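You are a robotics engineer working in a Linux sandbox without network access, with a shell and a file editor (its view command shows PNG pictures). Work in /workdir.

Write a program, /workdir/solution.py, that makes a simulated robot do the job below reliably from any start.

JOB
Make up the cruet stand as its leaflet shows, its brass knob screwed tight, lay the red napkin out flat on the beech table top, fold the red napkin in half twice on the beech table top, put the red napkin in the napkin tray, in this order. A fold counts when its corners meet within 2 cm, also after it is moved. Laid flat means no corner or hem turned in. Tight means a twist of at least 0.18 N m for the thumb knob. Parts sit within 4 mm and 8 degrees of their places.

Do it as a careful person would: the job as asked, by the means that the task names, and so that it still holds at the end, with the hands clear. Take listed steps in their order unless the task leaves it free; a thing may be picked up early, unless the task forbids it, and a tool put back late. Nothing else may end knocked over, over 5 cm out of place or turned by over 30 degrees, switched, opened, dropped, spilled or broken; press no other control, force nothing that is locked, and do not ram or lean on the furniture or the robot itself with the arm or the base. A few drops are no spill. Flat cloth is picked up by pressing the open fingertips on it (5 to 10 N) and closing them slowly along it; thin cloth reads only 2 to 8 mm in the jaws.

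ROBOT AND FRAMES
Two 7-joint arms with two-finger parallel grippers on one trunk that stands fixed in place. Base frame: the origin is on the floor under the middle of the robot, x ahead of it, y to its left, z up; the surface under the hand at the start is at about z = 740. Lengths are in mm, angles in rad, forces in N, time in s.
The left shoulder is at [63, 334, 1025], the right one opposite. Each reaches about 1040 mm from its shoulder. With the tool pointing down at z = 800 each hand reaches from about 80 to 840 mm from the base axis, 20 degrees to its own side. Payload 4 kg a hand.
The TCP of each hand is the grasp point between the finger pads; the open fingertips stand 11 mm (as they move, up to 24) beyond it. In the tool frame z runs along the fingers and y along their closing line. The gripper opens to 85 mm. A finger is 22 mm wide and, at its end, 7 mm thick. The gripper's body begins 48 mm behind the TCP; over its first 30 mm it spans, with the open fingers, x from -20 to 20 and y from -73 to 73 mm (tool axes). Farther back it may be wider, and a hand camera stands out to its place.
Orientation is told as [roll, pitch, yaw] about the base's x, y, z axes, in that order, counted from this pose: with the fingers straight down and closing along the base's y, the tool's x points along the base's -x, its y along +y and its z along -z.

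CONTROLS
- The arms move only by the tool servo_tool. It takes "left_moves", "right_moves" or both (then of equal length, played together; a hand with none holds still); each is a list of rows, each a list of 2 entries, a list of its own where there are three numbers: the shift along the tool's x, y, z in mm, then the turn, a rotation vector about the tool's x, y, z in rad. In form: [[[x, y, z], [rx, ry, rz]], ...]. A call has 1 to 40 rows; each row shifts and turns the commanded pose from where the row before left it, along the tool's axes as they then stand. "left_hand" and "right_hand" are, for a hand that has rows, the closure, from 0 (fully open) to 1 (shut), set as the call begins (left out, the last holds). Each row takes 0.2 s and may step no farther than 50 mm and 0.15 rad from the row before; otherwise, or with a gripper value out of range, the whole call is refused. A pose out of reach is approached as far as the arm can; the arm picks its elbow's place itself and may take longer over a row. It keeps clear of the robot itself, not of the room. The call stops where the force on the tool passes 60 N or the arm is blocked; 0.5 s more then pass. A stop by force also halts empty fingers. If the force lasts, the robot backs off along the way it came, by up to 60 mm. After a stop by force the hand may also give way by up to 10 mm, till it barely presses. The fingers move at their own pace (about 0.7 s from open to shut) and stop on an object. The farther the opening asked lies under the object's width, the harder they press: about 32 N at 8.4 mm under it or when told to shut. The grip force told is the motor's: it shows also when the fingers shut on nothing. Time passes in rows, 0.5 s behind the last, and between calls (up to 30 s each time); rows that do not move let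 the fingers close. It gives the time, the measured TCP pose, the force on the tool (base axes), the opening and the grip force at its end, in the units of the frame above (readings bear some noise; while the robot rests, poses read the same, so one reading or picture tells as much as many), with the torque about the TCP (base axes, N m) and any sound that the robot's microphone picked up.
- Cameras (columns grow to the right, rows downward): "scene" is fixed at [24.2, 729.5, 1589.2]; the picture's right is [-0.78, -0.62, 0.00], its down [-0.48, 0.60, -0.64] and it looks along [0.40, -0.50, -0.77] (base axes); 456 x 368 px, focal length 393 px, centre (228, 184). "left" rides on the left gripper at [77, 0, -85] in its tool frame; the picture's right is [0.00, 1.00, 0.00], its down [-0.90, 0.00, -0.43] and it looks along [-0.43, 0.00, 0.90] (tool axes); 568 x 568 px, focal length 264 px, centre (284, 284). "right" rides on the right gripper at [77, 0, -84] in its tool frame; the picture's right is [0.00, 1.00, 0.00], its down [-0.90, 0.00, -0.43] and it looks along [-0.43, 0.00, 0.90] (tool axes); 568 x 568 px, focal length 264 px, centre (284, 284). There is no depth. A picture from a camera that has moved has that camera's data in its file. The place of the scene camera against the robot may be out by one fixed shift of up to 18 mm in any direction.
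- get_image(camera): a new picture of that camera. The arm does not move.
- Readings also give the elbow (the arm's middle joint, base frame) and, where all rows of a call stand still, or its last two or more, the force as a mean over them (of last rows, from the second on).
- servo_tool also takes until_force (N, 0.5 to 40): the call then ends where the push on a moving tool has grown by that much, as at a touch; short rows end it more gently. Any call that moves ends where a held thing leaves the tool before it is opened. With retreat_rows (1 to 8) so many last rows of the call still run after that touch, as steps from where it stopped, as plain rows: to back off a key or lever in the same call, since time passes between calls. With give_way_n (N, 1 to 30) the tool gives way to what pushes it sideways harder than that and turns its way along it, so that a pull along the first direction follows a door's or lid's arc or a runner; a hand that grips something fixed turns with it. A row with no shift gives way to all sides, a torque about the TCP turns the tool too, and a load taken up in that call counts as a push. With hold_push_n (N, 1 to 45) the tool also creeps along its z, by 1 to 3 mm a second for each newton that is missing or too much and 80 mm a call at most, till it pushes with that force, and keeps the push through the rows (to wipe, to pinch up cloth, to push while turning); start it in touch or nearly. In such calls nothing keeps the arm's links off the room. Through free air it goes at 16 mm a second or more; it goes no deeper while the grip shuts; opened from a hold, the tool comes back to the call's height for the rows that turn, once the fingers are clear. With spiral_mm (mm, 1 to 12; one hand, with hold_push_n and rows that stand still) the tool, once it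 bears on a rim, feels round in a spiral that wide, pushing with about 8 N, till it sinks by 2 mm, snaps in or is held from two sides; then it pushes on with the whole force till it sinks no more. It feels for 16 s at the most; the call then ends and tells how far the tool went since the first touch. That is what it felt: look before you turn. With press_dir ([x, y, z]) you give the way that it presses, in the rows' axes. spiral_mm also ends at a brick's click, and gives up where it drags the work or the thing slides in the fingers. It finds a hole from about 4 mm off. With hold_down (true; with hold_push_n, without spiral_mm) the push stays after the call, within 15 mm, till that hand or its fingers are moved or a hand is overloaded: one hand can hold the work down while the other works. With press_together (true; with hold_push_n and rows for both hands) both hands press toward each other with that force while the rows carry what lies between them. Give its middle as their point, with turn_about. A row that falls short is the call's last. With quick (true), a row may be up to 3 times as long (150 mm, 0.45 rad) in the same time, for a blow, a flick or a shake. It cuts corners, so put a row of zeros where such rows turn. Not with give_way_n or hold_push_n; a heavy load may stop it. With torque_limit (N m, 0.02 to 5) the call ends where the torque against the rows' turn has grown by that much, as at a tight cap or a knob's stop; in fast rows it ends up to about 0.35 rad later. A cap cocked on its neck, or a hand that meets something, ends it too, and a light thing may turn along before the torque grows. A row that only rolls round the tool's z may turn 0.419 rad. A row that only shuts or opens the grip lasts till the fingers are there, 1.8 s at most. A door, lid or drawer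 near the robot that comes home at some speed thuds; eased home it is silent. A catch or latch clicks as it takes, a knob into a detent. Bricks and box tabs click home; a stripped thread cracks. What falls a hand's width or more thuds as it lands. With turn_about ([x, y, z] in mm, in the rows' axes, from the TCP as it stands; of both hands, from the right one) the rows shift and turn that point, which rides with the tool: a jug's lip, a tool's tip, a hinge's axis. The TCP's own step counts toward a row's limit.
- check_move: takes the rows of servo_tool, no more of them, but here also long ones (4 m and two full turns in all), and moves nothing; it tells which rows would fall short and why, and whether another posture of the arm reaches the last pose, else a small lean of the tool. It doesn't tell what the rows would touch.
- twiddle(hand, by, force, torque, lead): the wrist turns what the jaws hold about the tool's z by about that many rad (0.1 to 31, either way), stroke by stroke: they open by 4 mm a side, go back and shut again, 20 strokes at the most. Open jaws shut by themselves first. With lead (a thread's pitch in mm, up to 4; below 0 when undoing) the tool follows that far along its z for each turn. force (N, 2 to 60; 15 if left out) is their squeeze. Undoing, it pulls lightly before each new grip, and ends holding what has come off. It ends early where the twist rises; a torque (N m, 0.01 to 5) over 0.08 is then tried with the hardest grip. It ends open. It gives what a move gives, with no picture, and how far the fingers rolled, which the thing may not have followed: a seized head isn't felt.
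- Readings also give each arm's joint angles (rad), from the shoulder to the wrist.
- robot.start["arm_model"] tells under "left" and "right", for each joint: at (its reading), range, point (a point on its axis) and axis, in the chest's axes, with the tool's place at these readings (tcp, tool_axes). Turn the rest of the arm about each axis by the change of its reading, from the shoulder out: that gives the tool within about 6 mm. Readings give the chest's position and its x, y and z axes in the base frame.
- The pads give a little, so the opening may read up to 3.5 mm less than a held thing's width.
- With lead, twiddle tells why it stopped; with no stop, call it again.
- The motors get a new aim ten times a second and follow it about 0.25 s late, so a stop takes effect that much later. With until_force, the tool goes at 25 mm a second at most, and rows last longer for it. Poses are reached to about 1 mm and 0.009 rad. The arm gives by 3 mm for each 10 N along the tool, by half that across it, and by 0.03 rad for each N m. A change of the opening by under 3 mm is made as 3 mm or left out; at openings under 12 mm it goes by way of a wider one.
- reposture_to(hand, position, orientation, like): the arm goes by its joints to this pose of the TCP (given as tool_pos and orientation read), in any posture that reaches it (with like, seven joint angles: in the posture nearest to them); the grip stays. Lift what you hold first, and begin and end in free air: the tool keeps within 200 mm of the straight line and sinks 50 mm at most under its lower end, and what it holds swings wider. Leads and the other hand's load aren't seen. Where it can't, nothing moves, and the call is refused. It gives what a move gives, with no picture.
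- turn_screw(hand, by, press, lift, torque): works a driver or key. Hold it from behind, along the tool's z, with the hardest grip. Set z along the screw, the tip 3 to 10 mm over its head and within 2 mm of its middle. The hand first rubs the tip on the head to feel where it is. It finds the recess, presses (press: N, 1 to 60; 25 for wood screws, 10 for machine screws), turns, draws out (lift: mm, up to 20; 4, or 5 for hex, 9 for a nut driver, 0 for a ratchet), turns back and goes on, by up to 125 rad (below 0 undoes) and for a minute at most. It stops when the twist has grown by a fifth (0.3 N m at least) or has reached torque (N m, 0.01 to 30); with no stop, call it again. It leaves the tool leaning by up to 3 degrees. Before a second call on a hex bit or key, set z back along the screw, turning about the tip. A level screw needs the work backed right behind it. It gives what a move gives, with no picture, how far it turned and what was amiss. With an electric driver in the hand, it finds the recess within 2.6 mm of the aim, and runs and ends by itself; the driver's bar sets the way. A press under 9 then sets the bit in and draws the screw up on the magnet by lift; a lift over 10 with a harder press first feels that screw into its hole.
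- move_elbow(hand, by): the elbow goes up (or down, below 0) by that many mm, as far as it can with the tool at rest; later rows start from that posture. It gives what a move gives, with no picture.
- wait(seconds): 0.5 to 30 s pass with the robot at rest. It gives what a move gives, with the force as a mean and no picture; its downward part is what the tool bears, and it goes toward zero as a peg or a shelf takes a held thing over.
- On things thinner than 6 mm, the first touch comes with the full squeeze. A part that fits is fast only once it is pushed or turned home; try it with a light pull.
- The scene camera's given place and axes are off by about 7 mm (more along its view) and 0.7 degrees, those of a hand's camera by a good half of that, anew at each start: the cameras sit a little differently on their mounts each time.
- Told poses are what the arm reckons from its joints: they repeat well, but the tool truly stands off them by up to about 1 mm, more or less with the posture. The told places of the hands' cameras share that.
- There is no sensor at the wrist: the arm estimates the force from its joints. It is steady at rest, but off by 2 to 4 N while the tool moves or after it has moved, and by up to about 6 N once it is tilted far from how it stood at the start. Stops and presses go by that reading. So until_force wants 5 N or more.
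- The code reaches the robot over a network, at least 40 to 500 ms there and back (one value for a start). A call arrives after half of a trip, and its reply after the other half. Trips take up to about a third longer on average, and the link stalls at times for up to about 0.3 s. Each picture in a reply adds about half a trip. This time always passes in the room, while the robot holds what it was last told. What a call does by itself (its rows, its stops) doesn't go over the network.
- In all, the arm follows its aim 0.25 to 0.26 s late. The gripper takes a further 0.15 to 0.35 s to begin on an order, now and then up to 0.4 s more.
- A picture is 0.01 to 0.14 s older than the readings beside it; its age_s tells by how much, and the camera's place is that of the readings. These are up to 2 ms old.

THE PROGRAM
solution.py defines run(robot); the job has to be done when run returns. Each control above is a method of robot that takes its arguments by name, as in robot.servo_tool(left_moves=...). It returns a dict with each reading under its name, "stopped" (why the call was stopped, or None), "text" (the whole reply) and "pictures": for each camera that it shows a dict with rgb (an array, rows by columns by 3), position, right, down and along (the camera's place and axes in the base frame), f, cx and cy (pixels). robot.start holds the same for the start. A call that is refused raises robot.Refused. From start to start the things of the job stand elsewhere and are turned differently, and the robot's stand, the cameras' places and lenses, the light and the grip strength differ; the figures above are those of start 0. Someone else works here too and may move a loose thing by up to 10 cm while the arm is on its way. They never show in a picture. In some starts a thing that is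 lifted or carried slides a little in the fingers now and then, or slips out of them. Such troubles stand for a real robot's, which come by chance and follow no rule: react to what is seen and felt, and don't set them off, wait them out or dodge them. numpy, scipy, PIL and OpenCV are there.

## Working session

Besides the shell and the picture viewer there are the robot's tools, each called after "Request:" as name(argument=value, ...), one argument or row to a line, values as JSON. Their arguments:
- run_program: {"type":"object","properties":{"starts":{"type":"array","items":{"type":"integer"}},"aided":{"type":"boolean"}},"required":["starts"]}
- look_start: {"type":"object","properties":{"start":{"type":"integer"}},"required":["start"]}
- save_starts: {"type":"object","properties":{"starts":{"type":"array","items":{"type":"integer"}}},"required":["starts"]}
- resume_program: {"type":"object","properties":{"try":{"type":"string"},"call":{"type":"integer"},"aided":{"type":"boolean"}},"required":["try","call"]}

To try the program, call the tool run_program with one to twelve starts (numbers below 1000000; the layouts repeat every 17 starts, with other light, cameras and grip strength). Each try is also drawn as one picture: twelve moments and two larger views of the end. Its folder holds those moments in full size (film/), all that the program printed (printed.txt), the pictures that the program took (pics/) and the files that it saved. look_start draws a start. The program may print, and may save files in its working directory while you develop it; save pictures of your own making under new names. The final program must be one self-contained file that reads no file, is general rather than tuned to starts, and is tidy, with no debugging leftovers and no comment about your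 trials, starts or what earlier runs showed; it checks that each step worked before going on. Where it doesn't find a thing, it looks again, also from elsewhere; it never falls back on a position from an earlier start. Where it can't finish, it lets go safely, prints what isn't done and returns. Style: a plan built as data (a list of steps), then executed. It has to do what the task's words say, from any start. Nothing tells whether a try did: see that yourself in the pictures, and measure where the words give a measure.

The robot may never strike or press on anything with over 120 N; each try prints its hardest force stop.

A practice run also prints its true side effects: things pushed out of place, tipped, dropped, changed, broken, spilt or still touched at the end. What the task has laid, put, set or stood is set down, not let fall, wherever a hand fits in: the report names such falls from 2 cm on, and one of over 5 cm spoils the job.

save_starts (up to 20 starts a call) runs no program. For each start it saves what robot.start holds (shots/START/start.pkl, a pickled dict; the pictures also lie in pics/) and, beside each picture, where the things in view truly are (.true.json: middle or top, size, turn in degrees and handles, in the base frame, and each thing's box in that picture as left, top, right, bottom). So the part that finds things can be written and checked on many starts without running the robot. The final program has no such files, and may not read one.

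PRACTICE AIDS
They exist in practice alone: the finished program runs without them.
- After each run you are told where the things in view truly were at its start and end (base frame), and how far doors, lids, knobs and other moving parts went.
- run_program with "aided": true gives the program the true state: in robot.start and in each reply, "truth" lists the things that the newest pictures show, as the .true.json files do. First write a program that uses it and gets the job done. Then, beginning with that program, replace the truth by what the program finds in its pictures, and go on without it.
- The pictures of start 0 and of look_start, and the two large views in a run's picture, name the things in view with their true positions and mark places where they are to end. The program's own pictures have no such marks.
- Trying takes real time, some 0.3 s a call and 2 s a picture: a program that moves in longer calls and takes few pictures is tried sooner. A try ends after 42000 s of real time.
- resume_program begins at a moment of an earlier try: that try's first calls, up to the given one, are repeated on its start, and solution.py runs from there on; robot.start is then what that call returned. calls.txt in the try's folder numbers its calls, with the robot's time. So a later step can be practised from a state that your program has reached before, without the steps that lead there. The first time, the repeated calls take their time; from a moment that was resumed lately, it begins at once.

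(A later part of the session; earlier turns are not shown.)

```bash
cd /workdir; cat src/a_core.py src/d_place.py src/f_boxes.py src/f_cloth.py
```

```text
"""Cruet stand and napkin: assemble the stand, then spread, fold and stow the napkin."""
import collections
import functools
import itertools

import cv2
import numpy as np
from scipy import ndimage, optimize
from scipy.spatial.transform import Rotation

HANDS = ("left", "right")
UP = np.array([0.0, 0.0, 1.0])
TOOL_DOWN = np.diag([-1.0, 1.0, -1.0])
STILL = [[0.0, 0.0, 0.0], [0.0, 0.0, 0.0]]
FULL_OPENING = 85.0


class Failed(Exception):
    """A step did not work out; the plan may try it again."""


class OutOfReach(Failed):
    """An arm fell short of a pose."""


# ---------------------------------------------------------------- geometry

def unit(v):
    v = np.asarray(v, float)
    return v / max(np.linalg.norm(v), 1e-9)


def turn(rotvec):
    return Rotation.from_rotvec(rotvec).as_matrix()


def rotvec_of(matrix):
    return Rotation.from_matrix(matrix).as_rotvec()


def wrap(angle):
    return (angle + np.pi) % (2 * np.pi) - np.pi


def heading(angle):
    return np.array([np.cos(angle), np.sin(angle), 0.0])


def bearing(v):
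    return float(np.arctan2(v[1], v[0]))


def at(xy, z):
    return np.array([xy[0], xy[1], z], float)


def apart(a, b):
    return float(np.hypot(a[0] - b[0], a[1] - b[1]))


def down(yaw=0.0, lean=0.0, toward=None):
    """Tool axes: fingers down, camera trailing behind heading `yaw`, tips leaning `toward` a heading."""
    toward = yaw if toward is None else toward
    return turn(np.cross(heading(toward), UP) * lean) @ turn(UP * yaw) @ TOOL_DOWN


def tip_reach(opening):
    """How far the fingertips stand beyond the TCP at this opening."""
    return float(np.interp(opening, [0, 20, 36, 50, 65, 85], [24.0, 23.8, 22.5, 20.5, 17.5, 11.0]))


# ---------------------------------------------------------------- arm model

class Arm:
    """Kinematics of one arm, to foresee what it reaches and how its wrist winds up."""

    def __init__(self, model, chest):
        self.zero = np.array(model["at"])
        self.limit = np.array(model["range"])
        self.points = np.array(model["point"]) + chest
        self.axes = np.array([unit(a) for a in model["axis"]])
        self.tcp = np.array(model["tcp"]) + chest
        self.tool = Rotation.from_matrix(np.array(model["tool_axes"]).T).as_matrix()
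        self.shoulder = self.points[1]

    def forward(self, q):
        spins = turn(self.axes * (q - self.zero)[:, None])
        rot, shift, points, axes = np.eye(3), np.zeros(3), [], []
        for spin, point, axis in zip(spins, self.points, self.axes):
            points.append(rot @ point + shift)
            axes.append(rot @ axis)
            shift = shift + rot @ (point - spin @ point)
            rot = rot @ spin
        return rot @ self.tcp + shift, rot @ self.tool, np.array(points), np.array(axes)

    def follow(self, q, poses):
        """Joint angles after tracking these poses with an endless last joint, and the worst miss in mm."""
        q, worst = np.array(q, float), 0.0
        low, high = self.limit[:6, 0] + 0.05, self.limit[:6, 1] - 0.05
        low[3] = 0.25
        for position, axes in poses:
            for _ in range(8):
                p, r, points, joints = self.forward(q)
                error = np.r_[(position - p) / 300, rotvec_of(axes @ r.T)]
                if np.linalg.norm(error) < 0.004:
                    break
                jac = np.vstack([np.cross(joints, p - points).T / 300, joints.T])
                ease = np.r_[np.clip(np.minimum(q[:6] - low, high - q[:6]) / 0.3, 0.15, 1), 1]
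                step = ease * (jac.T @ np.linalg.solve(jac * ease @ jac.T + 2e-3 * np.eye(6), error))
                q += step / max(1.0, np.abs(step).max() / 0.4)
                q[:6] = np.clip(q[:6], low, high)
            worst = max(worst, 300 * np.linalg.norm(error))
        return q, worst

    def stretch(self, position, axes):
        """Share of the arm's length that it takes to put the wrist behind this pose."""
        hand = np.linalg.norm(self.tcp - self.points[5])
        length = np.linalg.norm(self.points[3] - self.points[1]) + np.linalg.norm(self.points[5] - self.points[3])
        return np.linalg.norm(position - hand * axes[:, 2] - self.shoulder) / length


# ---------------------------------------------------------------- motion

def glide(start, end, count, spin=0):
    """Poses on the straight way from one pose to another, with `spin` more full turns of the wrist."""
    swing = rotvec_of(start[1].T @ end[1])
    return [(start[0] + (end[0] - start[0]) * t, start[1] @ turn(swing * t) @ turn(UP * 2 * np.pi * spin * t))
            for t in np.arange(1, count + 1) / count]


def rows_along(start, path):
    """The servo rows that lead from a pose through these others."""
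    return [[(r.T @ (position - p)).tolist(), rotvec_of(r.T @ axes).tolist()]
            for (p, r), (position, axes) in zip([start, *path], path)]


def rows_needed(start, end, step, spin=0, swing=0.14):
    twist = rotvec_of(start[1].T @ end[1])
    angle = np.hypot(np.linalg.norm(twist[:2]), twist[2] + 2 * np.pi * spin)
    if spin:
        angle += np.linalg.norm(twist[:2])
    return int(max(1, np.ceil(np.linalg.norm(end[0] - start[0]) / step), np.ceil(angle / swing)))


class Body:
    """The robot's two hands: readings, the poses last commanded, and moves in the base frame."""

    def __init__(self, robot):
        self.robot = robot
        self.now = dict(robot.start)
        chest = np.array(self.now["chest position"], float)
        self.arms = {h: Arm(robot.start["arm_model"][h], chest) for h in HANDS}
        self.aim = {h: self.pose(h) for h in HANDS}
        self.first_joints = {h: self.joints(h) for h in HANDS}
        self.heeds_losses = True

    def pose(self, hand):
        axes = Rotation.from_euler("xyz", self.now[hand + "_orientation"]).as_matrix() @ TOOL_DOWN
        return np.array(self.now[hand + "_tool_pos"], float), axes

    def width(self, hand):
        return self.now[hand + "_grip_width"]

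    def force(self, hand):
        return np.array(self.now[hand + "_wrist_force"], float)

    def joints(self, hand):
        return np.array(self.now[hand + "_joint angles"], float)

    def call(self, control, **arguments):
        try:
            reply = getattr(self.robot, control)(**arguments)
        except self.robot.Refused as refusal:
            raise Failed(f"{control} was refused: {refusal}") from refusal
        self.now.update(reply)
        return reply

    def play(self, paths, opening=None, **options):
        """Lead the hands through these poses, one a row. Tells whether an awaited touch ended the move."""
        for hand, width in (opening or {}).items():
            options[hand + "_hand"] = float(np.clip(1 - width / FULL_OPENING, 0, 1))
        total = len(next(iter(paths.values())))
        for first in range(0, total, 40):
            moves = {}
            for hand, path in paths.items():
                moves[hand + "_moves"] = rows_along(self.aim[hand], path[first:first + 40])
                self.aim[hand] = path[first:first + 40][-1]
            reply = self.call("servo_tool", **moves, **options)
            stopped = reply["stopped"]
            for hand in paths:
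                (p, r), (aim_p, aim_r) = self.pose(hand), self.aim[hand]
                miss = max(np.linalg.norm(p - aim_p), 100 * np.linalg.norm(rotvec_of(r.T @ aim_r)))
                if stopped or miss > 2.5:
                    self.aim[hand] = (p, r)
                if miss > 10 and not stopped and any(hand in key and "out of reach" in key for key in reply):
                    raise OutOfReach(f"the {hand} hand cannot reach {np.round(aim_p)}")
            if stopped and ("spiral_mm" in options or "until_force" in options and "changed by" in stopped):
                return True
            if stopped and (self.heeds_losses or "left the tool" not in stopped):
                raise Failed(stopped)
        return False

    def reaches(self, hand, poses):
        """Ask the robot whether the hand gets through these poses from where it is."""
        reply = self.robot.check_move(**{hand + "_moves": rows_along(self.aim[hand], poses)})
        return "fall short" not in reply["text"]

    def untangle(self, hand, position, axes):
        """Bring an arm with a joint at its end into a pose by its joints, in a posture like its first."""
        self.call("reposture_to", hand=hand, position=position.tolist(), like=[*self.first_joints[hand][:6].tolist(), 0],
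                  orientation=Rotation.from_matrix(axes @ TOOL_DOWN).as_euler("xyz").tolist())
        self.aim[hand] = self.pose(hand)

    def foresee(self, hand, poses):
        """Joint angles and worst miss if the hand went through these poses by the short way."""
        way, last = [], self.aim[hand]
        for pose in poses:
            way += glide(last, pose, rows_needed(last, pose, 80, swing=0.35))
            last = pose
        return self.arms[hand].follow(self.joints(hand), way)

    def move(self, goals, step=45.0, swing=0.14, unwind=False, then=(), **options):
        """Move hands straight to {hand: (position, axes)}; with `unwind` the wrist may go the long way round."""
        goals = {h: (np.array(p, float), self.aim[h][1] if r is None else r) for h, (p, r) in goals.items()}
        spins = dict.fromkeys(goals, 0)
        if unwind:
            for hand, goal in goals.items():
                joints = np.array([self.foresee(hand, [goal, *then][:n + 1])[0] for n in range(len(then) + 1)])
                winding = joints[:, 6] + 0.85 * joints[:, 4]
                middle = (winding.max() + winding.min()) / 2
                if np.abs(joints[:, 6]).max() > 2.6 and abs(middle) > np.pi + 0.2:
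                    arm = self.arms[hand]
                    spins[hand] = -int(np.sign(middle) * np.sign(arm.axes[6] @ arm.tool[:, 2]))
        count = max(rows_needed(self.aim[h], g, step, spins[h], swing) for h, g in goals.items())
        return self.play({h: glide(self.aim[h], g, count, spins[h]) for h, g in goals.items()}, **options)

    def go(self, hand, position, axes=None, opening=None, **options):
        opening = None if opening is None else {hand: opening}
        return self.move({hand: (position, axes)}, opening=opening, **options)

    def shift(self, hand, by, **options):
        return self.go(hand, self.aim[hand][0] + np.array(by, float), **options)

    def jaws(self, hand, opening, rows=1, **options):
        return self.play({hand: [self.aim[hand]] * rows}, {hand: opening}, **options)

    def leaning(self, hand, position, axes, most=0.97):
        """These axes, with the fingers leaned away from the shoulder as far as it takes to reach a position."""
        arm = self.arms[hand]
        hinge = np.cross(heading(bearing(position - arm.shoulder)), UP)
        leaned = [turn(hinge * lean) @ axes for lean in np.arange(0, 0.9, 0.04)]
        return next((r for r in leaned if arm.stretch(position, r) < most), leaned[-1])

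    def settle(self, hand, position, axes, within=0.6):
        """Trim the commanded pose till the measured one is where it should be."""
        for _ in range(4):
            p, r = self.pose(hand)
            if np.linalg.norm(position - p) < within and np.linalg.norm(rotvec_of(r.T @ axes)) < 0.008:
                break
            aim_p, aim_r = self.aim[hand]
            self.go(hand, aim_p + 0.8 * (position - p), turn(0.8 * rotvec_of(axes @ r.T)) @ aim_r)


# ---------------------------------------------------------------- the workplace

CLEAR = ROD_TOP + 24
PARKED = {"left": np.array([400.0, 420.0, 1080.0]), "right": np.array([400.0, -420.0, 1080.0])}
EASY = {"left": down(0.6), "right": down(-0.6)}


class Workplace:
    """The robot at the table: looking, and crossing the table above all that stands on it."""

    def __init__(self, robot):
        self.body = Body(robot)
        self.eyes = {hand: Eye() for hand in HANDS}
        self.table = None

    def look(self, hand):
        picture = self.body.call("get_image", camera=hand)["pictures"][hand]
        return View(picture, self.eyes[hand], self.body.pose(hand), self.body.width(hand))

    def travel(self, hand, position, axes, level=CLEAR + 14, opening=None, then=()):
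        """Cross to above a position; an empty hand that gets stuck on the way is untangled at its home."""
        try:
            self.cross(hand, position, axes, level, opening, then)
        except OutOfReach:
            if opening is None:
                raise
            here = self.body.aim[hand][0]
            self.body.untangle(hand, at((here + PARKED[hand]) / 2, 1100), down(bearing(axes[:, 1]) - np.pi / 2))
            self.cross(hand, position, axes, level, opening, then)

    def cross(self, hand, position, axes, level, opening, then):
        """Rise to a level and cross to above a position; the hand turns only well back from the leaflet."""
        body = self.body
        here, start_axes = body.aim[hand]
        start, end = at(here, max(here[2], level)), at(position, max(position[2], level))

        def kept_back(point):
            limit = self.table.leaflet_foot - 40 + 0.37 * (point[2] - 900) if self.table else np.inf
            return np.r_[min(point[0], limit), point[1:]] if point[2] < 1040 else point

        for point, wanted, crossing in ((start, start_axes, False), (kept_back(start), start_axes, False),
                                        (kept_back(end), axes, True), (end, axes, False)):
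            if crossing or np.linalg.norm(point - body.aim[hand][0]) > 1:
                body.go(hand, point, body.leaning(hand, point, wanted, 0.985), unwind=crossing,
                        opening=opening if crossing else None, then=[(position, axes), *then])

    def view_from(self, hand, position, axes):
        self.travel(hand, position, axes, opening=FULL_OPENING)
        return self.look(hand)

    def lower(self, hand, position, axes, force=10):
        """Go down to a pose, feeling for things in the way."""
        for _ in range(3):
            before = self.body.pose(hand)[0]
            if not self.body.go(hand, position, axes, step=20, until_force=force):
                return
            if np.linalg.norm(self.body.pose(hand)[0] - before) < 6:
                break
        raise Failed(f"something is in the way of the {hand} hand")

    def withdraw(self, hand):
        """Raise an empty hand clear of the table, whatever posture it was left in."""
        position, axes = self.body.aim[hand]
        self.travel(hand, position, axes, CLEAR + 60, opening=self.body.width(hand))
        self.travel(hand, position, EASY[hand], CLEAR + 60, opening=FULL_OPENING)

    def park(self, hand):
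        self.travel(hand, PARKED[hand], EASY[hand], opening=FULL_OPENING)


# ---------------------------------------------------------------- the napkin tray and the linen basket

class Box:
    """An open box on the table: the middle of its floor, its heading, and its half sizes along and across that."""

    def __init__(self, kind, middle, angle):
        self.kind, self.middle, self.angle = kind, at(middle, kind.floor), angle
        self.axes = turn(UP * angle)

    def local(self, points):
        return ((points - self.middle) @ self.axes)[..., :2]

    def point(self, local, z):
        return at(self.middle + self.axes[:, :2] @ local, z)

    def outside_by(self, points):
        return (np.abs(self.local(points)) - self.kind.half).max(-1)

    def cloud(self):
        """Points along the rim."""
        corners = np.array([self.point(self.kind.half * s, self.kind.rim) for s in ((1, 1), (-1, 1), (-1, -1), (1, -1))])
        return np.vstack([np.linspace(corners[index - 1], corners[index], 50) for index in range(4)])

    def edges(self, view, like):
        """The silhouette in a view: the foot of each wall that faces the camera, the rim of the others."""
        points, tangents = [], []
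        for index, sign in itertools.product((0, 1), (1, -1)):
            facing = sign * like.local(view.camera()[0])[index] > self.kind.half[index]
            reach = self.kind.half[1 - index] - 25
            middle = at(self.middle + sign * self.kind.half[index] * self.axes[:, index], TABLE if facing else self.kind.rim)
            points.append(middle + np.outer(np.linspace(-reach, reach, 14), self.axes[:, 1 - index]))
            tangents.append(np.tile(self.axes[:, 1 - index], (14, 1)))
        return view.contour(np.vstack(points), np.vstack(tangents), coloured=True)


BoxKind = collections.namedtuple("BoxKind", "name half rim floor tints")
TRAY = BoxKind("napkin tray", np.array([118.0, 118.0]), 768.0, 745.0, ("tray",))
BASKET = BoxKind("linen basket", np.array([85.0, 120.0]), 776.0, 755.0, ("white", "grey", "red"))


def find_box(views, kind, table):
    """Search the right half of the table for a box of this kind."""
    xs, ys = table.front + np.arange(-40, 740, 4.0), table.left + np.arange(-1040, -380, 4.0)
    plane = mesh(xs, ys, kind.rim)
    filled = np.maximum(np.max([mean_tint(views, tint, plane) for tint in kind.tints], 0), 0)
    filled *= (plane[..., 1] > table.left - TABLE_LENGTH) & (plane[..., 0] > table.front)
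    beech = np.maximum(mean_tint(views, "beech", plane) - filled, 0)
    patch, tries = mesh(*[np.arange(-192, 193, 4.0)] * 2, 0), []
    for angle in np.radians(np.arange(-90, 90, 3) if np.ptp(kind.half) else np.arange(-45, 45, 3)):
        beyond = Box(kind, [0, 0], angle).outside_by(patch)
        face, border = beyond < 0, (beyond > 6) & (beyond < 26)
        inside = cv2.filter2D((filled - beech).astype(np.float32), -1, face / face.sum(), borderType=cv2.BORDER_CONSTANT)
        around = cv2.filter2D((beech - filled).astype(np.float32), -1, border / border.sum(), borderType=cv2.BORDER_CONSTANT)
        score = np.sqrt(np.maximum(inside, 0) * np.maximum(around, 0))
        i, j = np.unravel_index(score.argmax(), score.shape)
        tries.append((score[i, j], xs[i], ys[j], angle))
    score, *pose = max(tries)
    if score < 0.15:
        raise Failed(f"the {kind.name} was not found")
    rough = Box(kind, pose, pose[2])
    pose, fitting = fit_edges(lambda x: [Box(kind, x, x[2]).edges(view, rough) for view in views], pose,
                              np.array([20, 20, 0.3]), (7, 4, 2))
    return Box(kind, pose, pose[2])


# ---------------------------------------------------------------- seeing the napkin

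SIDE, CELL, LYING = 318.0, 19.7, TABLE + 1
Peak = collections.namedtuple("Peak", "point inward likeness")


def across(way):
    """The level direction to the left of another."""
    return np.cross(UP, unit(at(way, 0)))


def disc(radius):
    return cv2.getStructuringElement(cv2.MORPH_ELLIPSE, (2 * radius + 1,) * 2)


class Cloth:
    """The napkin as some views show it: mapped from straight above, a millimetre to a cell."""

    def __init__(self, views, middle, half=330, level=LYING):
        self.views, self.level = views, level
        self.origin = at(middle, level) - [half, half, 0]
        self.plane = self.origin + mesh(np.arange(2 * half), np.arange(2 * half), 0)
        red = (mean_tint(views, "red", self.plane) > 0).astype(np.uint8)
        labels, count = ndimage.label(cv2.morphologyEx(red, cv2.MORPH_CLOSE, disc(9)))
        sizes = np.bincount(labels.ravel(), minlength=2)[1:]
        if sizes.max() < 2500:
            raise Failed("the napkin was not found")
        self.mask = ndimage.binary_fill_holes(labels == sizes.argmax() + 1)
        self.area, self.middle = float(self.mask.sum()), self.plane[self.mask].mean(0)
        border = max(cv2.findContours(self.mask.astype(np.uint8), cv2.RETR_EXTERNAL, cv2.CHAIN_APPROX_NONE)[0], key=len)
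        self.outline = self.plane[border[:, 0, 1], border[:, 0, 0]]

    def covers(self, points):
        return pick(self.mask.astype(np.float32), (points - self.origin)[..., 1::-1]) > 0.5

    def is_whole(self):
        """Whether the views reach beyond the outline all round."""
        beyond = self.outline + 12 * np.array([unit(way) for way in self.outline - self.middle])
        return np.mean(sum(view.sees(beyond) for view in self.views) < 0.5) < 0.02

    def shows_in(self, view, near):
        """Whether a later view has the cloth in the same place, around a point."""
        points = at(near, self.level) + mesh(*[np.arange(-90, 91, 3)] * 2, 0).reshape(-1, 3)
        points = points[view.sees(points) > 0.9]
        red, expected = view.tint_at("red", points) > 0, self.covers(points)
        DEV(self, f"same {(red & expected).sum() / max(expected.sum(), 1):.2f} {(red & ~expected).sum() / max(red.sum(), 1):.2f}", 1)
        return (red & expected).sum() > 0.4 * expected.sum() and (red & expected).sum() > 0.5 * red.sum()

    def directions(self):
        """The two directions of its edges that are nearest to ahead and to the left."""
        angle = np.radians(cv2.minAreaRect(self.outline[:, :2].astype(np.float32))[2])
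        return heading(wrap(4 * angle) / 4), heading(wrap(4 * angle) / 4 + np.pi / 2)

    def is_flat(self):
        corners = [peak for peak in self.peaks() if peak.likeness > 0.55]
        return len(corners) == 4 and self.area > 0.915 * SIDE ** 2

    def paleness(self, points):
        """From 0 on the red ground to 1 on a stripe."""
        seen = sum(view.sees(points) for view in self.views)
        redness = sum(pick(view.colours()[..., 1], view.project(points)) * view.sees(points) for view in self.views)
        return np.clip((0.65 - redness / np.maximum(seen, 1e-3)) / 0.5, 0, 1) * (seen > 0.9) * self.covers(points)

    def on_stripe(self, point, way, reach=24):
        """The nearest point on a stripe that runs about along `way` near a point."""
        offsets = np.arange(-reach, reach + 0.1, 0.5)
        patch = at(point, self.level) + offsets[:, None, None] * across(way) + np.arange(-9, 10)[:, None] * unit(at(way, 0))
        profile = ndimage.gaussian_filter1d(np.median(self.paleness(patch), 1), 5)
        if np.ptp(profile) < 0.2:
            raise Failed("the napkin's middle stripe cannot be made out")
        return at(point, self.level) + offsets[profile.argmax()] * across(way)

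    def edge(self, point, way):
        """Where the cloth ends, going from a point on it along `way`."""
        line = at(point, self.level) + np.outer(np.arange(0, 400, 0.5), unit(at(way, 0)))
        return line[np.argmin(self.covers(line))]

    def tip(self, way):
        """The point of the outline that lies farthest along a direction."""
        return self.outline[np.argmax(self.outline @ way)]

    def corner(self, first, second):
        """Where the two edges meet that face these directions; a curled tip does not count."""
        tip, normals, levels = self.tip(first + second), [], []
        for facing, other in ((first, second), (second, first)):
            lines = tip - np.arange(14, 62, 2)[:, None, None] * other - np.arange(-25, 25, 0.5)[:, None] * facing
            covered = self.covers(lines)
            rim = lines[np.arange(len(lines)), covered.argmax(1)]
            rim = rim[covered.any(1) & ~covered[:, 0] & (sum(view.sees(rim + 4 * facing) for view in self.views) > 0.9)]
            if len(rim) < 10:
                return tip
            slope, level = np.polyfit(rim @ other, rim @ facing, 1)
            normals.append((facing - slope * other)[:2])
            levels.append(level)
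        return at(np.linalg.solve(normals, levels), self.level)

    def peaks(self):
        """The jutting points of the outline, each with its likeness to a flat corner of the napkin."""
        line = ndimage.gaussian_filter1d(self.outline, 2, axis=0, mode="wrap")
        before, after = np.roll(line, 30, 0) - line, np.roll(line, -30, 0) - line
        sharpness = (before * after).sum(1) / np.linalg.norm(before, axis=1) / np.linalg.norm(after, axis=1)
        sharpness[~self.covers(line + (before + after) / 3)] = -1
        peaks = []
        for index in np.flatnonzero((sharpness == ndimage.maximum_filter1d(sharpness, 50, mode="wrap")) & (sharpness > -0.8)):
            ways = [unit(line[(index + 56 * sign) % len(line)] - line[(index + 12 * sign) % len(line)]) for sign in (1, -1)]
            steps = np.arange(6, 74, 2.0)
            patch = line[index] + steps[:, None, None] * ways[0] + steps[:, None] * ways[1]
            pale, likeness = self.paleness(patch), 0.0
            for first, second in itertools.product(np.arange(30, 46, 2), repeat=2):
                stripes = np.add.outer(np.abs(steps - first) < 3, np.abs(steps - second) < 3)
                likeness = max(likeness, np.corrcoef(stripes.ravel(), pale.ravel() + 1e-6 * stripes.ravel())[0, 1])
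            likeness *= self.covers(patch).mean() ** 2 * np.clip(2.5 - 3 * abs(ways[0] @ ways[1]), 0, 1)
            peaks.append(Peak(line[index], unit(before[index] + after[index]), likeness))
        return peaks
```

```bash
cd /workdir; cat src/y_plan.py src/z_dev.py exp/dv2.py exp/full.py exp/var.py mk.sh gl.sh lg.sh mm.sh
```

```text
# ---------------------------------------------------------------- the plan

Step = collections.namedtuple("Step", "name action recover")
TRIES = 4


def make_plan(cruet, napkin):
    def fitting(shape):
        return functools.partial(cruet.fit, shape)

    stand_steps = [("find the cruet stand and its parts", cruet.survey),
                   ("put the post over the rod", fitting(POST)),
                   ("start the knob on the thread", cruet.start_knob),
                   ("screw the knob down", cruet.tighten_knob),
                   ("bring the wells within reach", cruet.bring_stand_in_reach),
                   *((f"put the {shape.name} in its well", fitting(shape)) for shape in BOTTLES),
                   ("make room on the beech top", cruet.clear_stand_away),
                   ("make sure the knob is tight", cruet.tighten_knob),
                   ("check the cruet stand", cruet.check)]
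    napkin_steps = [("find the tray and the basket", napkin.survey),
                    ("lay the napkin out flat", napkin.lay_flat),
                    ("fold the napkin in half", napkin.fold_once),
                    ("fold the napkin in half again", napkin.fold_twice),
                    ("put the napkin in the tray", napkin.stow)]
    return ([Step(*step, cruet.let_go) for step in stand_steps] + [Step(*step, napkin.let_go) for step in napkin_steps])


def carry_out(step):
    """Try a step till it has worked, with the hands freed after each failure."""
    for _ in range(TRIES):
        try:
            log("== STEP", step.name, _n[0])
            step.action()
            return True
        except Failed as trouble:
            print(f"Trouble with '{step.name}': {trouble}")
            log("!! FAILED", trouble)
        try:
            step.recover()
        except Failed as trouble:
            print(f"Trouble while letting go: {trouble}")
    return False


def run(robot):
    place = Workplace(robot)
    cruet = Cruet(place)
    plan = make_plan(cruet, Napkin(place, cruet))
    for index, step in enumerate(plan):
        if not carry_out(step):
            print("Not done:", "; ".join(left.name for left in plan[index:]))
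            return
    print("All steps are done.")

# ---- development aids
import time as _time, json as _json, pickle as _pickle, os as _os
_call=Body.call
_n=[0]
def log(*a):
    with open('log.txt','a') as f: _print(*a,file=f)
import builtins as _b
_print=_b.print
def _logged(self,control,**a):
    t=_time.time(); r=_call(self,control,**a); _n[0]+=1
    hs=[h for h in HANDS if h+'_moves' in a or a.get('hand')==h]
    if control=='get_image':
        if SAVE_PICS:
            c=dict(r['pictures'][a['camera']]); c['png']=cv2.imencode('.png',c.pop('rgb'))[1]
            with open('data.pkl','ab') as f: _pickle.dump(dict(n=_n[0],cam=a['camera'],pic=c,truth=r.get('truth'),tag=TAG[0],now={k:v for k,v in self.now.items() if k.startswith(('left_','right_'))}),f)
        n=[t for t in (r.get('truth') or []) if t['name']=='red napkin']
        if DEV_LOG: log(f'#{_n[0]}   pic',a['camera'],*([n[0].get('own_corners'),n[0].get('lies_open')] if n else []))
        return r
    extra={k:str(v)[:150] for k,v in r.items() if not k.startswith(('left_','right_','chest','left joints','right joints','stopped')) and k not in('text','truth','pictures','time_s')}
    if DEV_LOG and 'time_s' in r: log(f"#{_n[0]} {r['time_s']} {control[:5]}",*[f"{h[0].upper()}{len(a.get(h+'_moves',[]))} {np.round(r[h+'_tool_pos'],1).tolist()} {np.round(r[h+'_orientation'],2).tolist()} q{np.round(r[h+'_joint angles'][3:],1).tolist()} F{np.round(r[h+'_wrist_force']).astype(int).tolist()} w{r[h+'_grip_width']} g{r[h+'_grip_force']}" for h in hs],(r['stopped'] or '')[:75],f'[{_time.time()-t:.0f}s]',extra or '')
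    return r
DEV_LOG=True
SAVE_PICS=True
TAG=['']
Body.call=_logged
_init=Body.__init__
def _init2(self,robot):
    if 'arm_model' not in robot.start:
        robot.start['arm_model']=_pickle.load(open('/workdir/shots/0/start.pkl','rb'))['arm_model']
    if 'left_tool_pos' not in robot.start: robot.start.update(robot.wait(seconds=0.5))
    _init(self,robot)
Body.__init__=_init2
def thing(b,name):
    for t in b.now.get('truth') or []:
        if t['name']==name and 'centre' in t: return t
def pic(b,c): return b.call('get_image',camera=c)['pictures'][c]
def DEV(*a): pass
# dev hooks for the integrated program
VERB=[1]
KN2={}
def nap(b):
    t=thing(b,'red napkin')
    if t: KN2['n']=t
    return KN2.get('n')
def corners(b): return np.array(nap(b)['own_corners'])
_s=[0]
def save(im,name):
    _s[0]+=1; cv2.imwrite(f's{_s[0]:02d}_{name}.png',im[:,:,::-1])
def snap(b,name,cam='scene',c=(520,60)):
    p=pic(b,cam); im=p['rgb']
    if cam=='scene':
        v=at(c,830)-p['position']; u=int(p['cx']+p['f']*(v@p['right'])/(v@p['along'])); w=int(p['cy']+p['f']*(v@p['down'])/(v@p['along']))
        im=cv2.resize(cv2.copyMakeBorder(im,130,130,130,130,0)[w:w+260,u:u+260],(520,520),interpolation=cv2.INTER_CUBIC)
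    save(im,name)
_vinit=View.__init__
def _v2(self,picture,*a): _vinit(self,picture,*a); self.rgb=np.ascontiguousarray(picture['rgb'])
View.__init__=_v2
def spread(C): return int(max(np.linalg.norm(p-q) for p in C for q in C))
def brief(C):
    I=lambda v:np.round(v).astype(int).tolist()
    if spread(C)<75:
        o=np.argsort(C[:,2]); H=C*[1,1,0]
        return 'order',''.join(map(str,o)),I(C[o[0]]),I(C[o[1:]]-C[o[0]]),'SPREAD',spread(C),spread(H)
    for a,b,c,d in ((0,1,3,2),(0,3,1,2)):
        if max(np.linalg.norm(C[a]-C[b]),np.linalg.norm(C[c]-C[d]))<75:
            out=[]
            for i,j in sorted(((a,b),(c,d)),key=lambda p:-C[p[0]][1]):
                if C[i][2]>C[j][2]: i,j=j,i
                out+=[f'{i}{j}',I(C[i]),I(C[j]-C[i])]
            return out
    return (I(C),)
def shot(nk,cl,name,marks=(),half=260,c=None):
    b=nk.body; c=nk.spot+[30,0,0] if c is None else c; g=(np.arange(400)-199.5)*half/200
    P=mesh(c[0]-g,c[1]-g,cl.level); im=np.zeros((400,400,3),np.uint8)
    for v in cl.views[::-1]:
        px=v.project(P).astype(np.float32); m=v.sees(P)>0.5
        im[m]=cv2.remap(v.rgb,px[...,0],px[...,1],cv2.INTER_CUBIC)[m]
    uv=lambda k:(int(200+(c[1]-k[1])*200/half),int(200+(c[0]-k[0])*200/half))
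    C=corners(b); pk=cl.peaks()
    for i,k in enumerate(C): cv2.circle(im,uv(k),2,(0,255,255),-1); cv2.putText(im,str(i),(uv(k)[0]+4,uv(k)[1]-4),0,.45,(0,255,255),1)
    for k in marks: cv2.drawMarker(im,uv(k),(0,255,0),cv2.MARKER_CROSS,12,2)
    for p in pk: cv2.putText(im,f'{p.likeness*10:.0f}',uv(p.point-18*p.inward),0,.5,(255,255,255),2)
    cv2.putText(im,f"{_os.path.basename(_os.getcwd())[-8:]} #{_n[0]} {nap(b)['lies_open']} a{cl.area/SIDE**2:.2f}",(4,392),0,.55,(0,255,0),2)
    save(im,name); log(f'>> {name} call',_n[0],'t',b.now['time_s'],'open',nap(b)['lies_open'],'area',round(cl.area/SIDE**2,3),*brief(C))
def keep(nk):
    w,c=nk.place,nk.cruet
    _pickle.dump(dict(eyes={h:(e.mount,e.beech) for h,e in w.eyes.items()},table=dict(w.table.__dict__),stand=(c.stand.middle,c.stand.angle,c.stand.tints),board=c.board,
       boxes=[(x.middle,x.angle) for x in (nk.tray,nk.basket)],spot=nk.spot),open('state.pkl','wb'))
DEVCAMS={}
def DEV(o,tag,level=1,cloth=None,points=None):
    if cloth is not None:
        keep(o); return shot(o,cloth,tag,list((points or {}).values()),*((130,cloth.middle) if cloth.area<0.33*SIDE**2 and tag!='look' else ()))
    if not hasattr(o,'body'): return log('>>  ',tag)
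    b=o.body
    if level>VERB[0] and tag not in DEVCAMS: return log('>>  ',tag) if level<3 else None
    for h in DEVCAMS.get(tag,''): snap(b,tag+h,{'l':'left','r':'right','s':'scene'}[h])
    if not DEVCAMS.get(tag): pic(b,'scene')
    C=corners(b); hs=getattr(o,'hands',o)
    log(f'>>   {tag:8s} #{_n[0]}',*brief(C),'tips',[(hs.tips(h).round().astype(int).tolist(),b.width(h)) for h in HANDS])
def resumed(robot,run):
    import glob
    w=Workplace(robot); st=_pickle.load(open(glob.glob(f'/workdir/runs/{run}*/state.pkl')[0],'rb'))
    for h,(m,be) in st['eyes'].items(): w.eyes[h].mount,w.eyes[h].beech=m,be
    w.table=Table.__new__(Table); w.table.__dict__.update(st['table'])
    c=Cruet(w); c.stand=Stand(*st['stand']); c.board=st['board']; c.fitted=list(SHAPES)
    nk=Napkin(w,c); w.body.heeds_losses=False
    if 'boxes' in st: nk.tray,nk.basket=[Box(k,*a) for k,a in zip((TRAY,BASKET),st['boxes'])]; nk.spot=st['spot']
    return nk,w.body
def oblique(nk,name,p,frm,h='right',dist=150,lean=0.8):
    """view of point p from the side `frm` (bearing)"""
    b=nk.body; R=down(frm,-lean); cam=at(p+dist*heading(frm),TABLE+135); pos=cam-R@np.array([77,0,-85.])
    nk.place.travel(h,pos,down(frm),opening=85); b.go(h,at(pos,pos[2]+30),R); v=nk.place.look(h); u=v.project(at(p,748)).astype(int)
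    im=cv2.copyMakeBorder(v.rgb,100,100,100,100,0)[u[1]+20:u[1]+180,u[0]+20:u[0]+180]; save(cv2.resize(im,(400,400),interpolation=cv2.INTER_CUBIC),name)
    b.go(h,at(pos,900),down(frm))
VERB[0]=2
DEVCAMS.update(trailing='s')
T0=_time.time(); CAP=50*60
_lg=Body.call
def _capped(self,control,**a):
    if _time.time()-T0>CAP: log('!! TIME CAP'); raise SystemExit
    return _lg(self,control,**a)
Body.call=_capped
_co=carry_out
def carry_out(step):
    r=_co(step); log(f'>> == {step.name}: {r} call {_n[0]} real {(_time.time()-T0)/60:.0f} min') if 'napkin' in step.name or 'check' in step.name or not r else None; return r
TRIES=3
def variant(VARS):
    i=int(open('/workdir/var.txt').read()); open('/workdir/var.txt','w').write(str(i+1)); log('>> VARIANT',VARS[i%len(VARS)]); return VARS[i%len(VARS)]
#!/bin/bash
cd /workdir; (cat src/[a-y]_*.py src/z_dev.py; echo "S=${S:-0}"; cat "$@") > solution.py; python3 -m py_compile solution.py
#!/bin/bash
# gl.sh RUNPREFIX [pattern]: the marked lines of the logs
for d in /workdir/runs/$1*; do echo "## $(basename $d)"; grep -h "${2:-^>>\|^!!}" $d/log.txt | sed 's/, /,/g' | cut -c1-${3:-190}; done
#!/bin/bash
# compact log of a run: lg.sh RUN from to
d=$(ls -d /workdir/runs/$1*|head -1); sed -n "${2:-1},${3:-999}p" $d/log.txt | sed 's/ q\[[^]]*\]//g; s/servo //; s/\.[0-9]\([],]\)/\1/g; s/, /,/g' | cut -c1-${4:-200}
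#!/bin/bash
# mm.sh RUN cols scale [name filter]: montage, hand pictures cropped
cd /workdir; rm -f v/a.png; python3 m.py v/a.png ${2:-4} ${3:-0.8} $(for f in runs/$1*/s[0-9]*$4*.png; do case $f in *[lr].png) echo $f@84,100,484,500;; *) echo $f;; esac; done)
```

```bash
cd /workdir; grep -n "def clear_stand_away" -A32 src/e_cruet.py; grep -n "def move_stand" -A30 src/e_cruet.py; ./gl.sh 108 "== .*real" 100 | paste -sd' ' | sed 's/>> == //g; s/## /\n/g; s/the napkin//g; s/find the tray and the basket/survey/g' | cut -c1-250
```

```text
469:    def clear_stand_away(self):
470-        """Move the finished stand to the left, so that the middle of the table is free."""
471-        arm = self.body.arms[self.hand]
472-        spots = [spot for spot in self.stand_spots() if arm.stretch(at(spot, 930), TOOL_DOWN) < 0.97]
473-        if spots:
474-            best = max(spots, key=lambda spot: spot[1] - 0.1 * apart(spot, self.stand.middle))
475-            if best[1] > self.stand.middle[1] + 25:
476-                self.move_stand(best)
477-
478-    def check(self):
479-        """Make sure that all parts still sit in their places."""
480-        views = self.look_at_stand()
481-        for shape in BOTTLES:
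482-            if not self.is_home(views, shape):
483-                self.fitted = [other for other in self.fitted if other is not shape]
484-                self.fit(shape)
485-
486-    def let_go(self):
487-        """Set down what the hand still holds and draw it clear; what is known of the parts no longer counts."""
488-        body, hand = self.body, self.hand
489-        body.play({hand: [body.aim[hand]] * 3})
490-        if self.held is not None and body.width(hand) > 8:
491-            try:
492-                self.put_aside()
493-            except Failed:
494-                self.touch_down(TABLE + 20, TABLE + 30)
495-        self.held, self.loose = None, {}
496-        body.jaws(hand, max(body.width(hand) + 14, 44))
497-        self.place.withdraw(hand)
424:    def move_stand(self, spot):
425-        """Carry the stand by its top to a spot, just off the table."""
426-        body, place, hand = self.body, self.place, self.hand
427-        top, width = (self.home(KNOB).middle, 2 * KNOB.radius) if KNOB in self.fitted else (at(self.stand.middle, ROD_TOP - 3), 8)
428-        way = at(spot, 0) - at(top, 0)
429-        yaw = bearing(top + way / 2 - body.arms[hand].shoulder)
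430-        axes = min((body.leaning(hand, end + 50 * UP, down(yaw)) for end in (top, top + way)), key=lambda r: -r[2, 2])
431-        position = top - PAD * axes[:, 2] + UP * 11 * abs(axes[2, 0])
432-        place.travel(hand, position, axes, ROD_TOP + 55, opening=44)
433-        place.lower(hand, position, axes)
434-        body.jaws(hand, 0)
435-        if abs(body.width(hand) - width) > 7:
436-            raise Failed("the cruet stand is not between the fingers")
437-        body.shift(hand, 11 * UP, step=4)
438-        body.shift(hand, way, step=10)
439-        body.go(hand, position + way, step=4)
440-        body.jaws(hand, 44)
441-        body.shift(hand, 45 * UP, step=20)
442-        self.stand = Stand(top + way, self.stand.angle, self.stand.tints)
443-        self.look_at_stand()
444-
445-    def stand_spots(self):
446-        """Places on the beech top to which the stand can be carried straight, past all that lies about."""
447-        table, here = self.place.table, self.stand.middle
448-        spots = mesh(np.arange(table.front + 100, table.leaflet_foot - 100, 10),
449-                     np.arange(table.left - 450, table.left - 95, 10), STAND_TOP).reshape(-1, 3)
450-        cloud = np.vstack([self.board, table.leaflet_cloud()[:1]] + [part.cloud() for part in self.loose.values()])
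451-        axes = turn(UP * (self.stand.angle - np.pi / 4))
452-        local, ways = (cloud[::2] - here) @ axes, (spots - here) @ axes
453-        least = np.minimum(np.abs(local[:, :2]).max(1) - 0.5, STAND_HALF + 10)
454-        free = [(np.abs(local - share * ways[:, None])[..., :2].max(2) > least).all(1) for share in np.linspace(0, 1, 16)]

108_start0 check the cruet stand: True call 455 real 19 min 
108_start1 check the cruet stand: True call 362 real 15 min lay  out flat: True call 473 real 23 min fold  in half: False call 535 real 26 min 
108_start11 put the sesame oil cruet in its well: False call 267 real 17 min 
108_start13 check the cruet stand: True call 267 real 14 min lay  out flat: False call 455 real 28 min 
108_start14 check the cruet stand: True call 263 real 13 min lay  out flat: True call 438 real 25 min fold  in half: True call 489 real 27 min fold  in half again: True call 529 real 29 min put  in the tray: True call 566 real 31 min 
108_start15 find the cruet stand and its parts: False call 44 real 1 min 
108_start2 start the knob on the thread: False call 137 real 4 min 
108_start3 check the cruet stand: True call 252 real 12 min lay  out flat: True call 398 real 22 min fold  in half: True call 445 real 25 min fold  in half again: True call 491 real 28 min put  in the tray: True call 528 real 30 min 
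108_start5 check the cruet stand: True call 266 real 12 min 
108_start6 check the cruet stand: True call 255 real 13 min lay  out flat: True call 565 real 34 min fold  in half: True call 618 real 36 min fold  in half again: True call 660 real 38 min put  in the tray: True call 696 real 41 min 
108_start7 check the cruet stand: True call 335 real 16 min lay  out flat: True call 686 real 46 min fold  in half: True call 735 real 49 min 
108_start8 check the cruet stand: True call 271 real 14 min lay  out flat: False call 455 real 28 min
```

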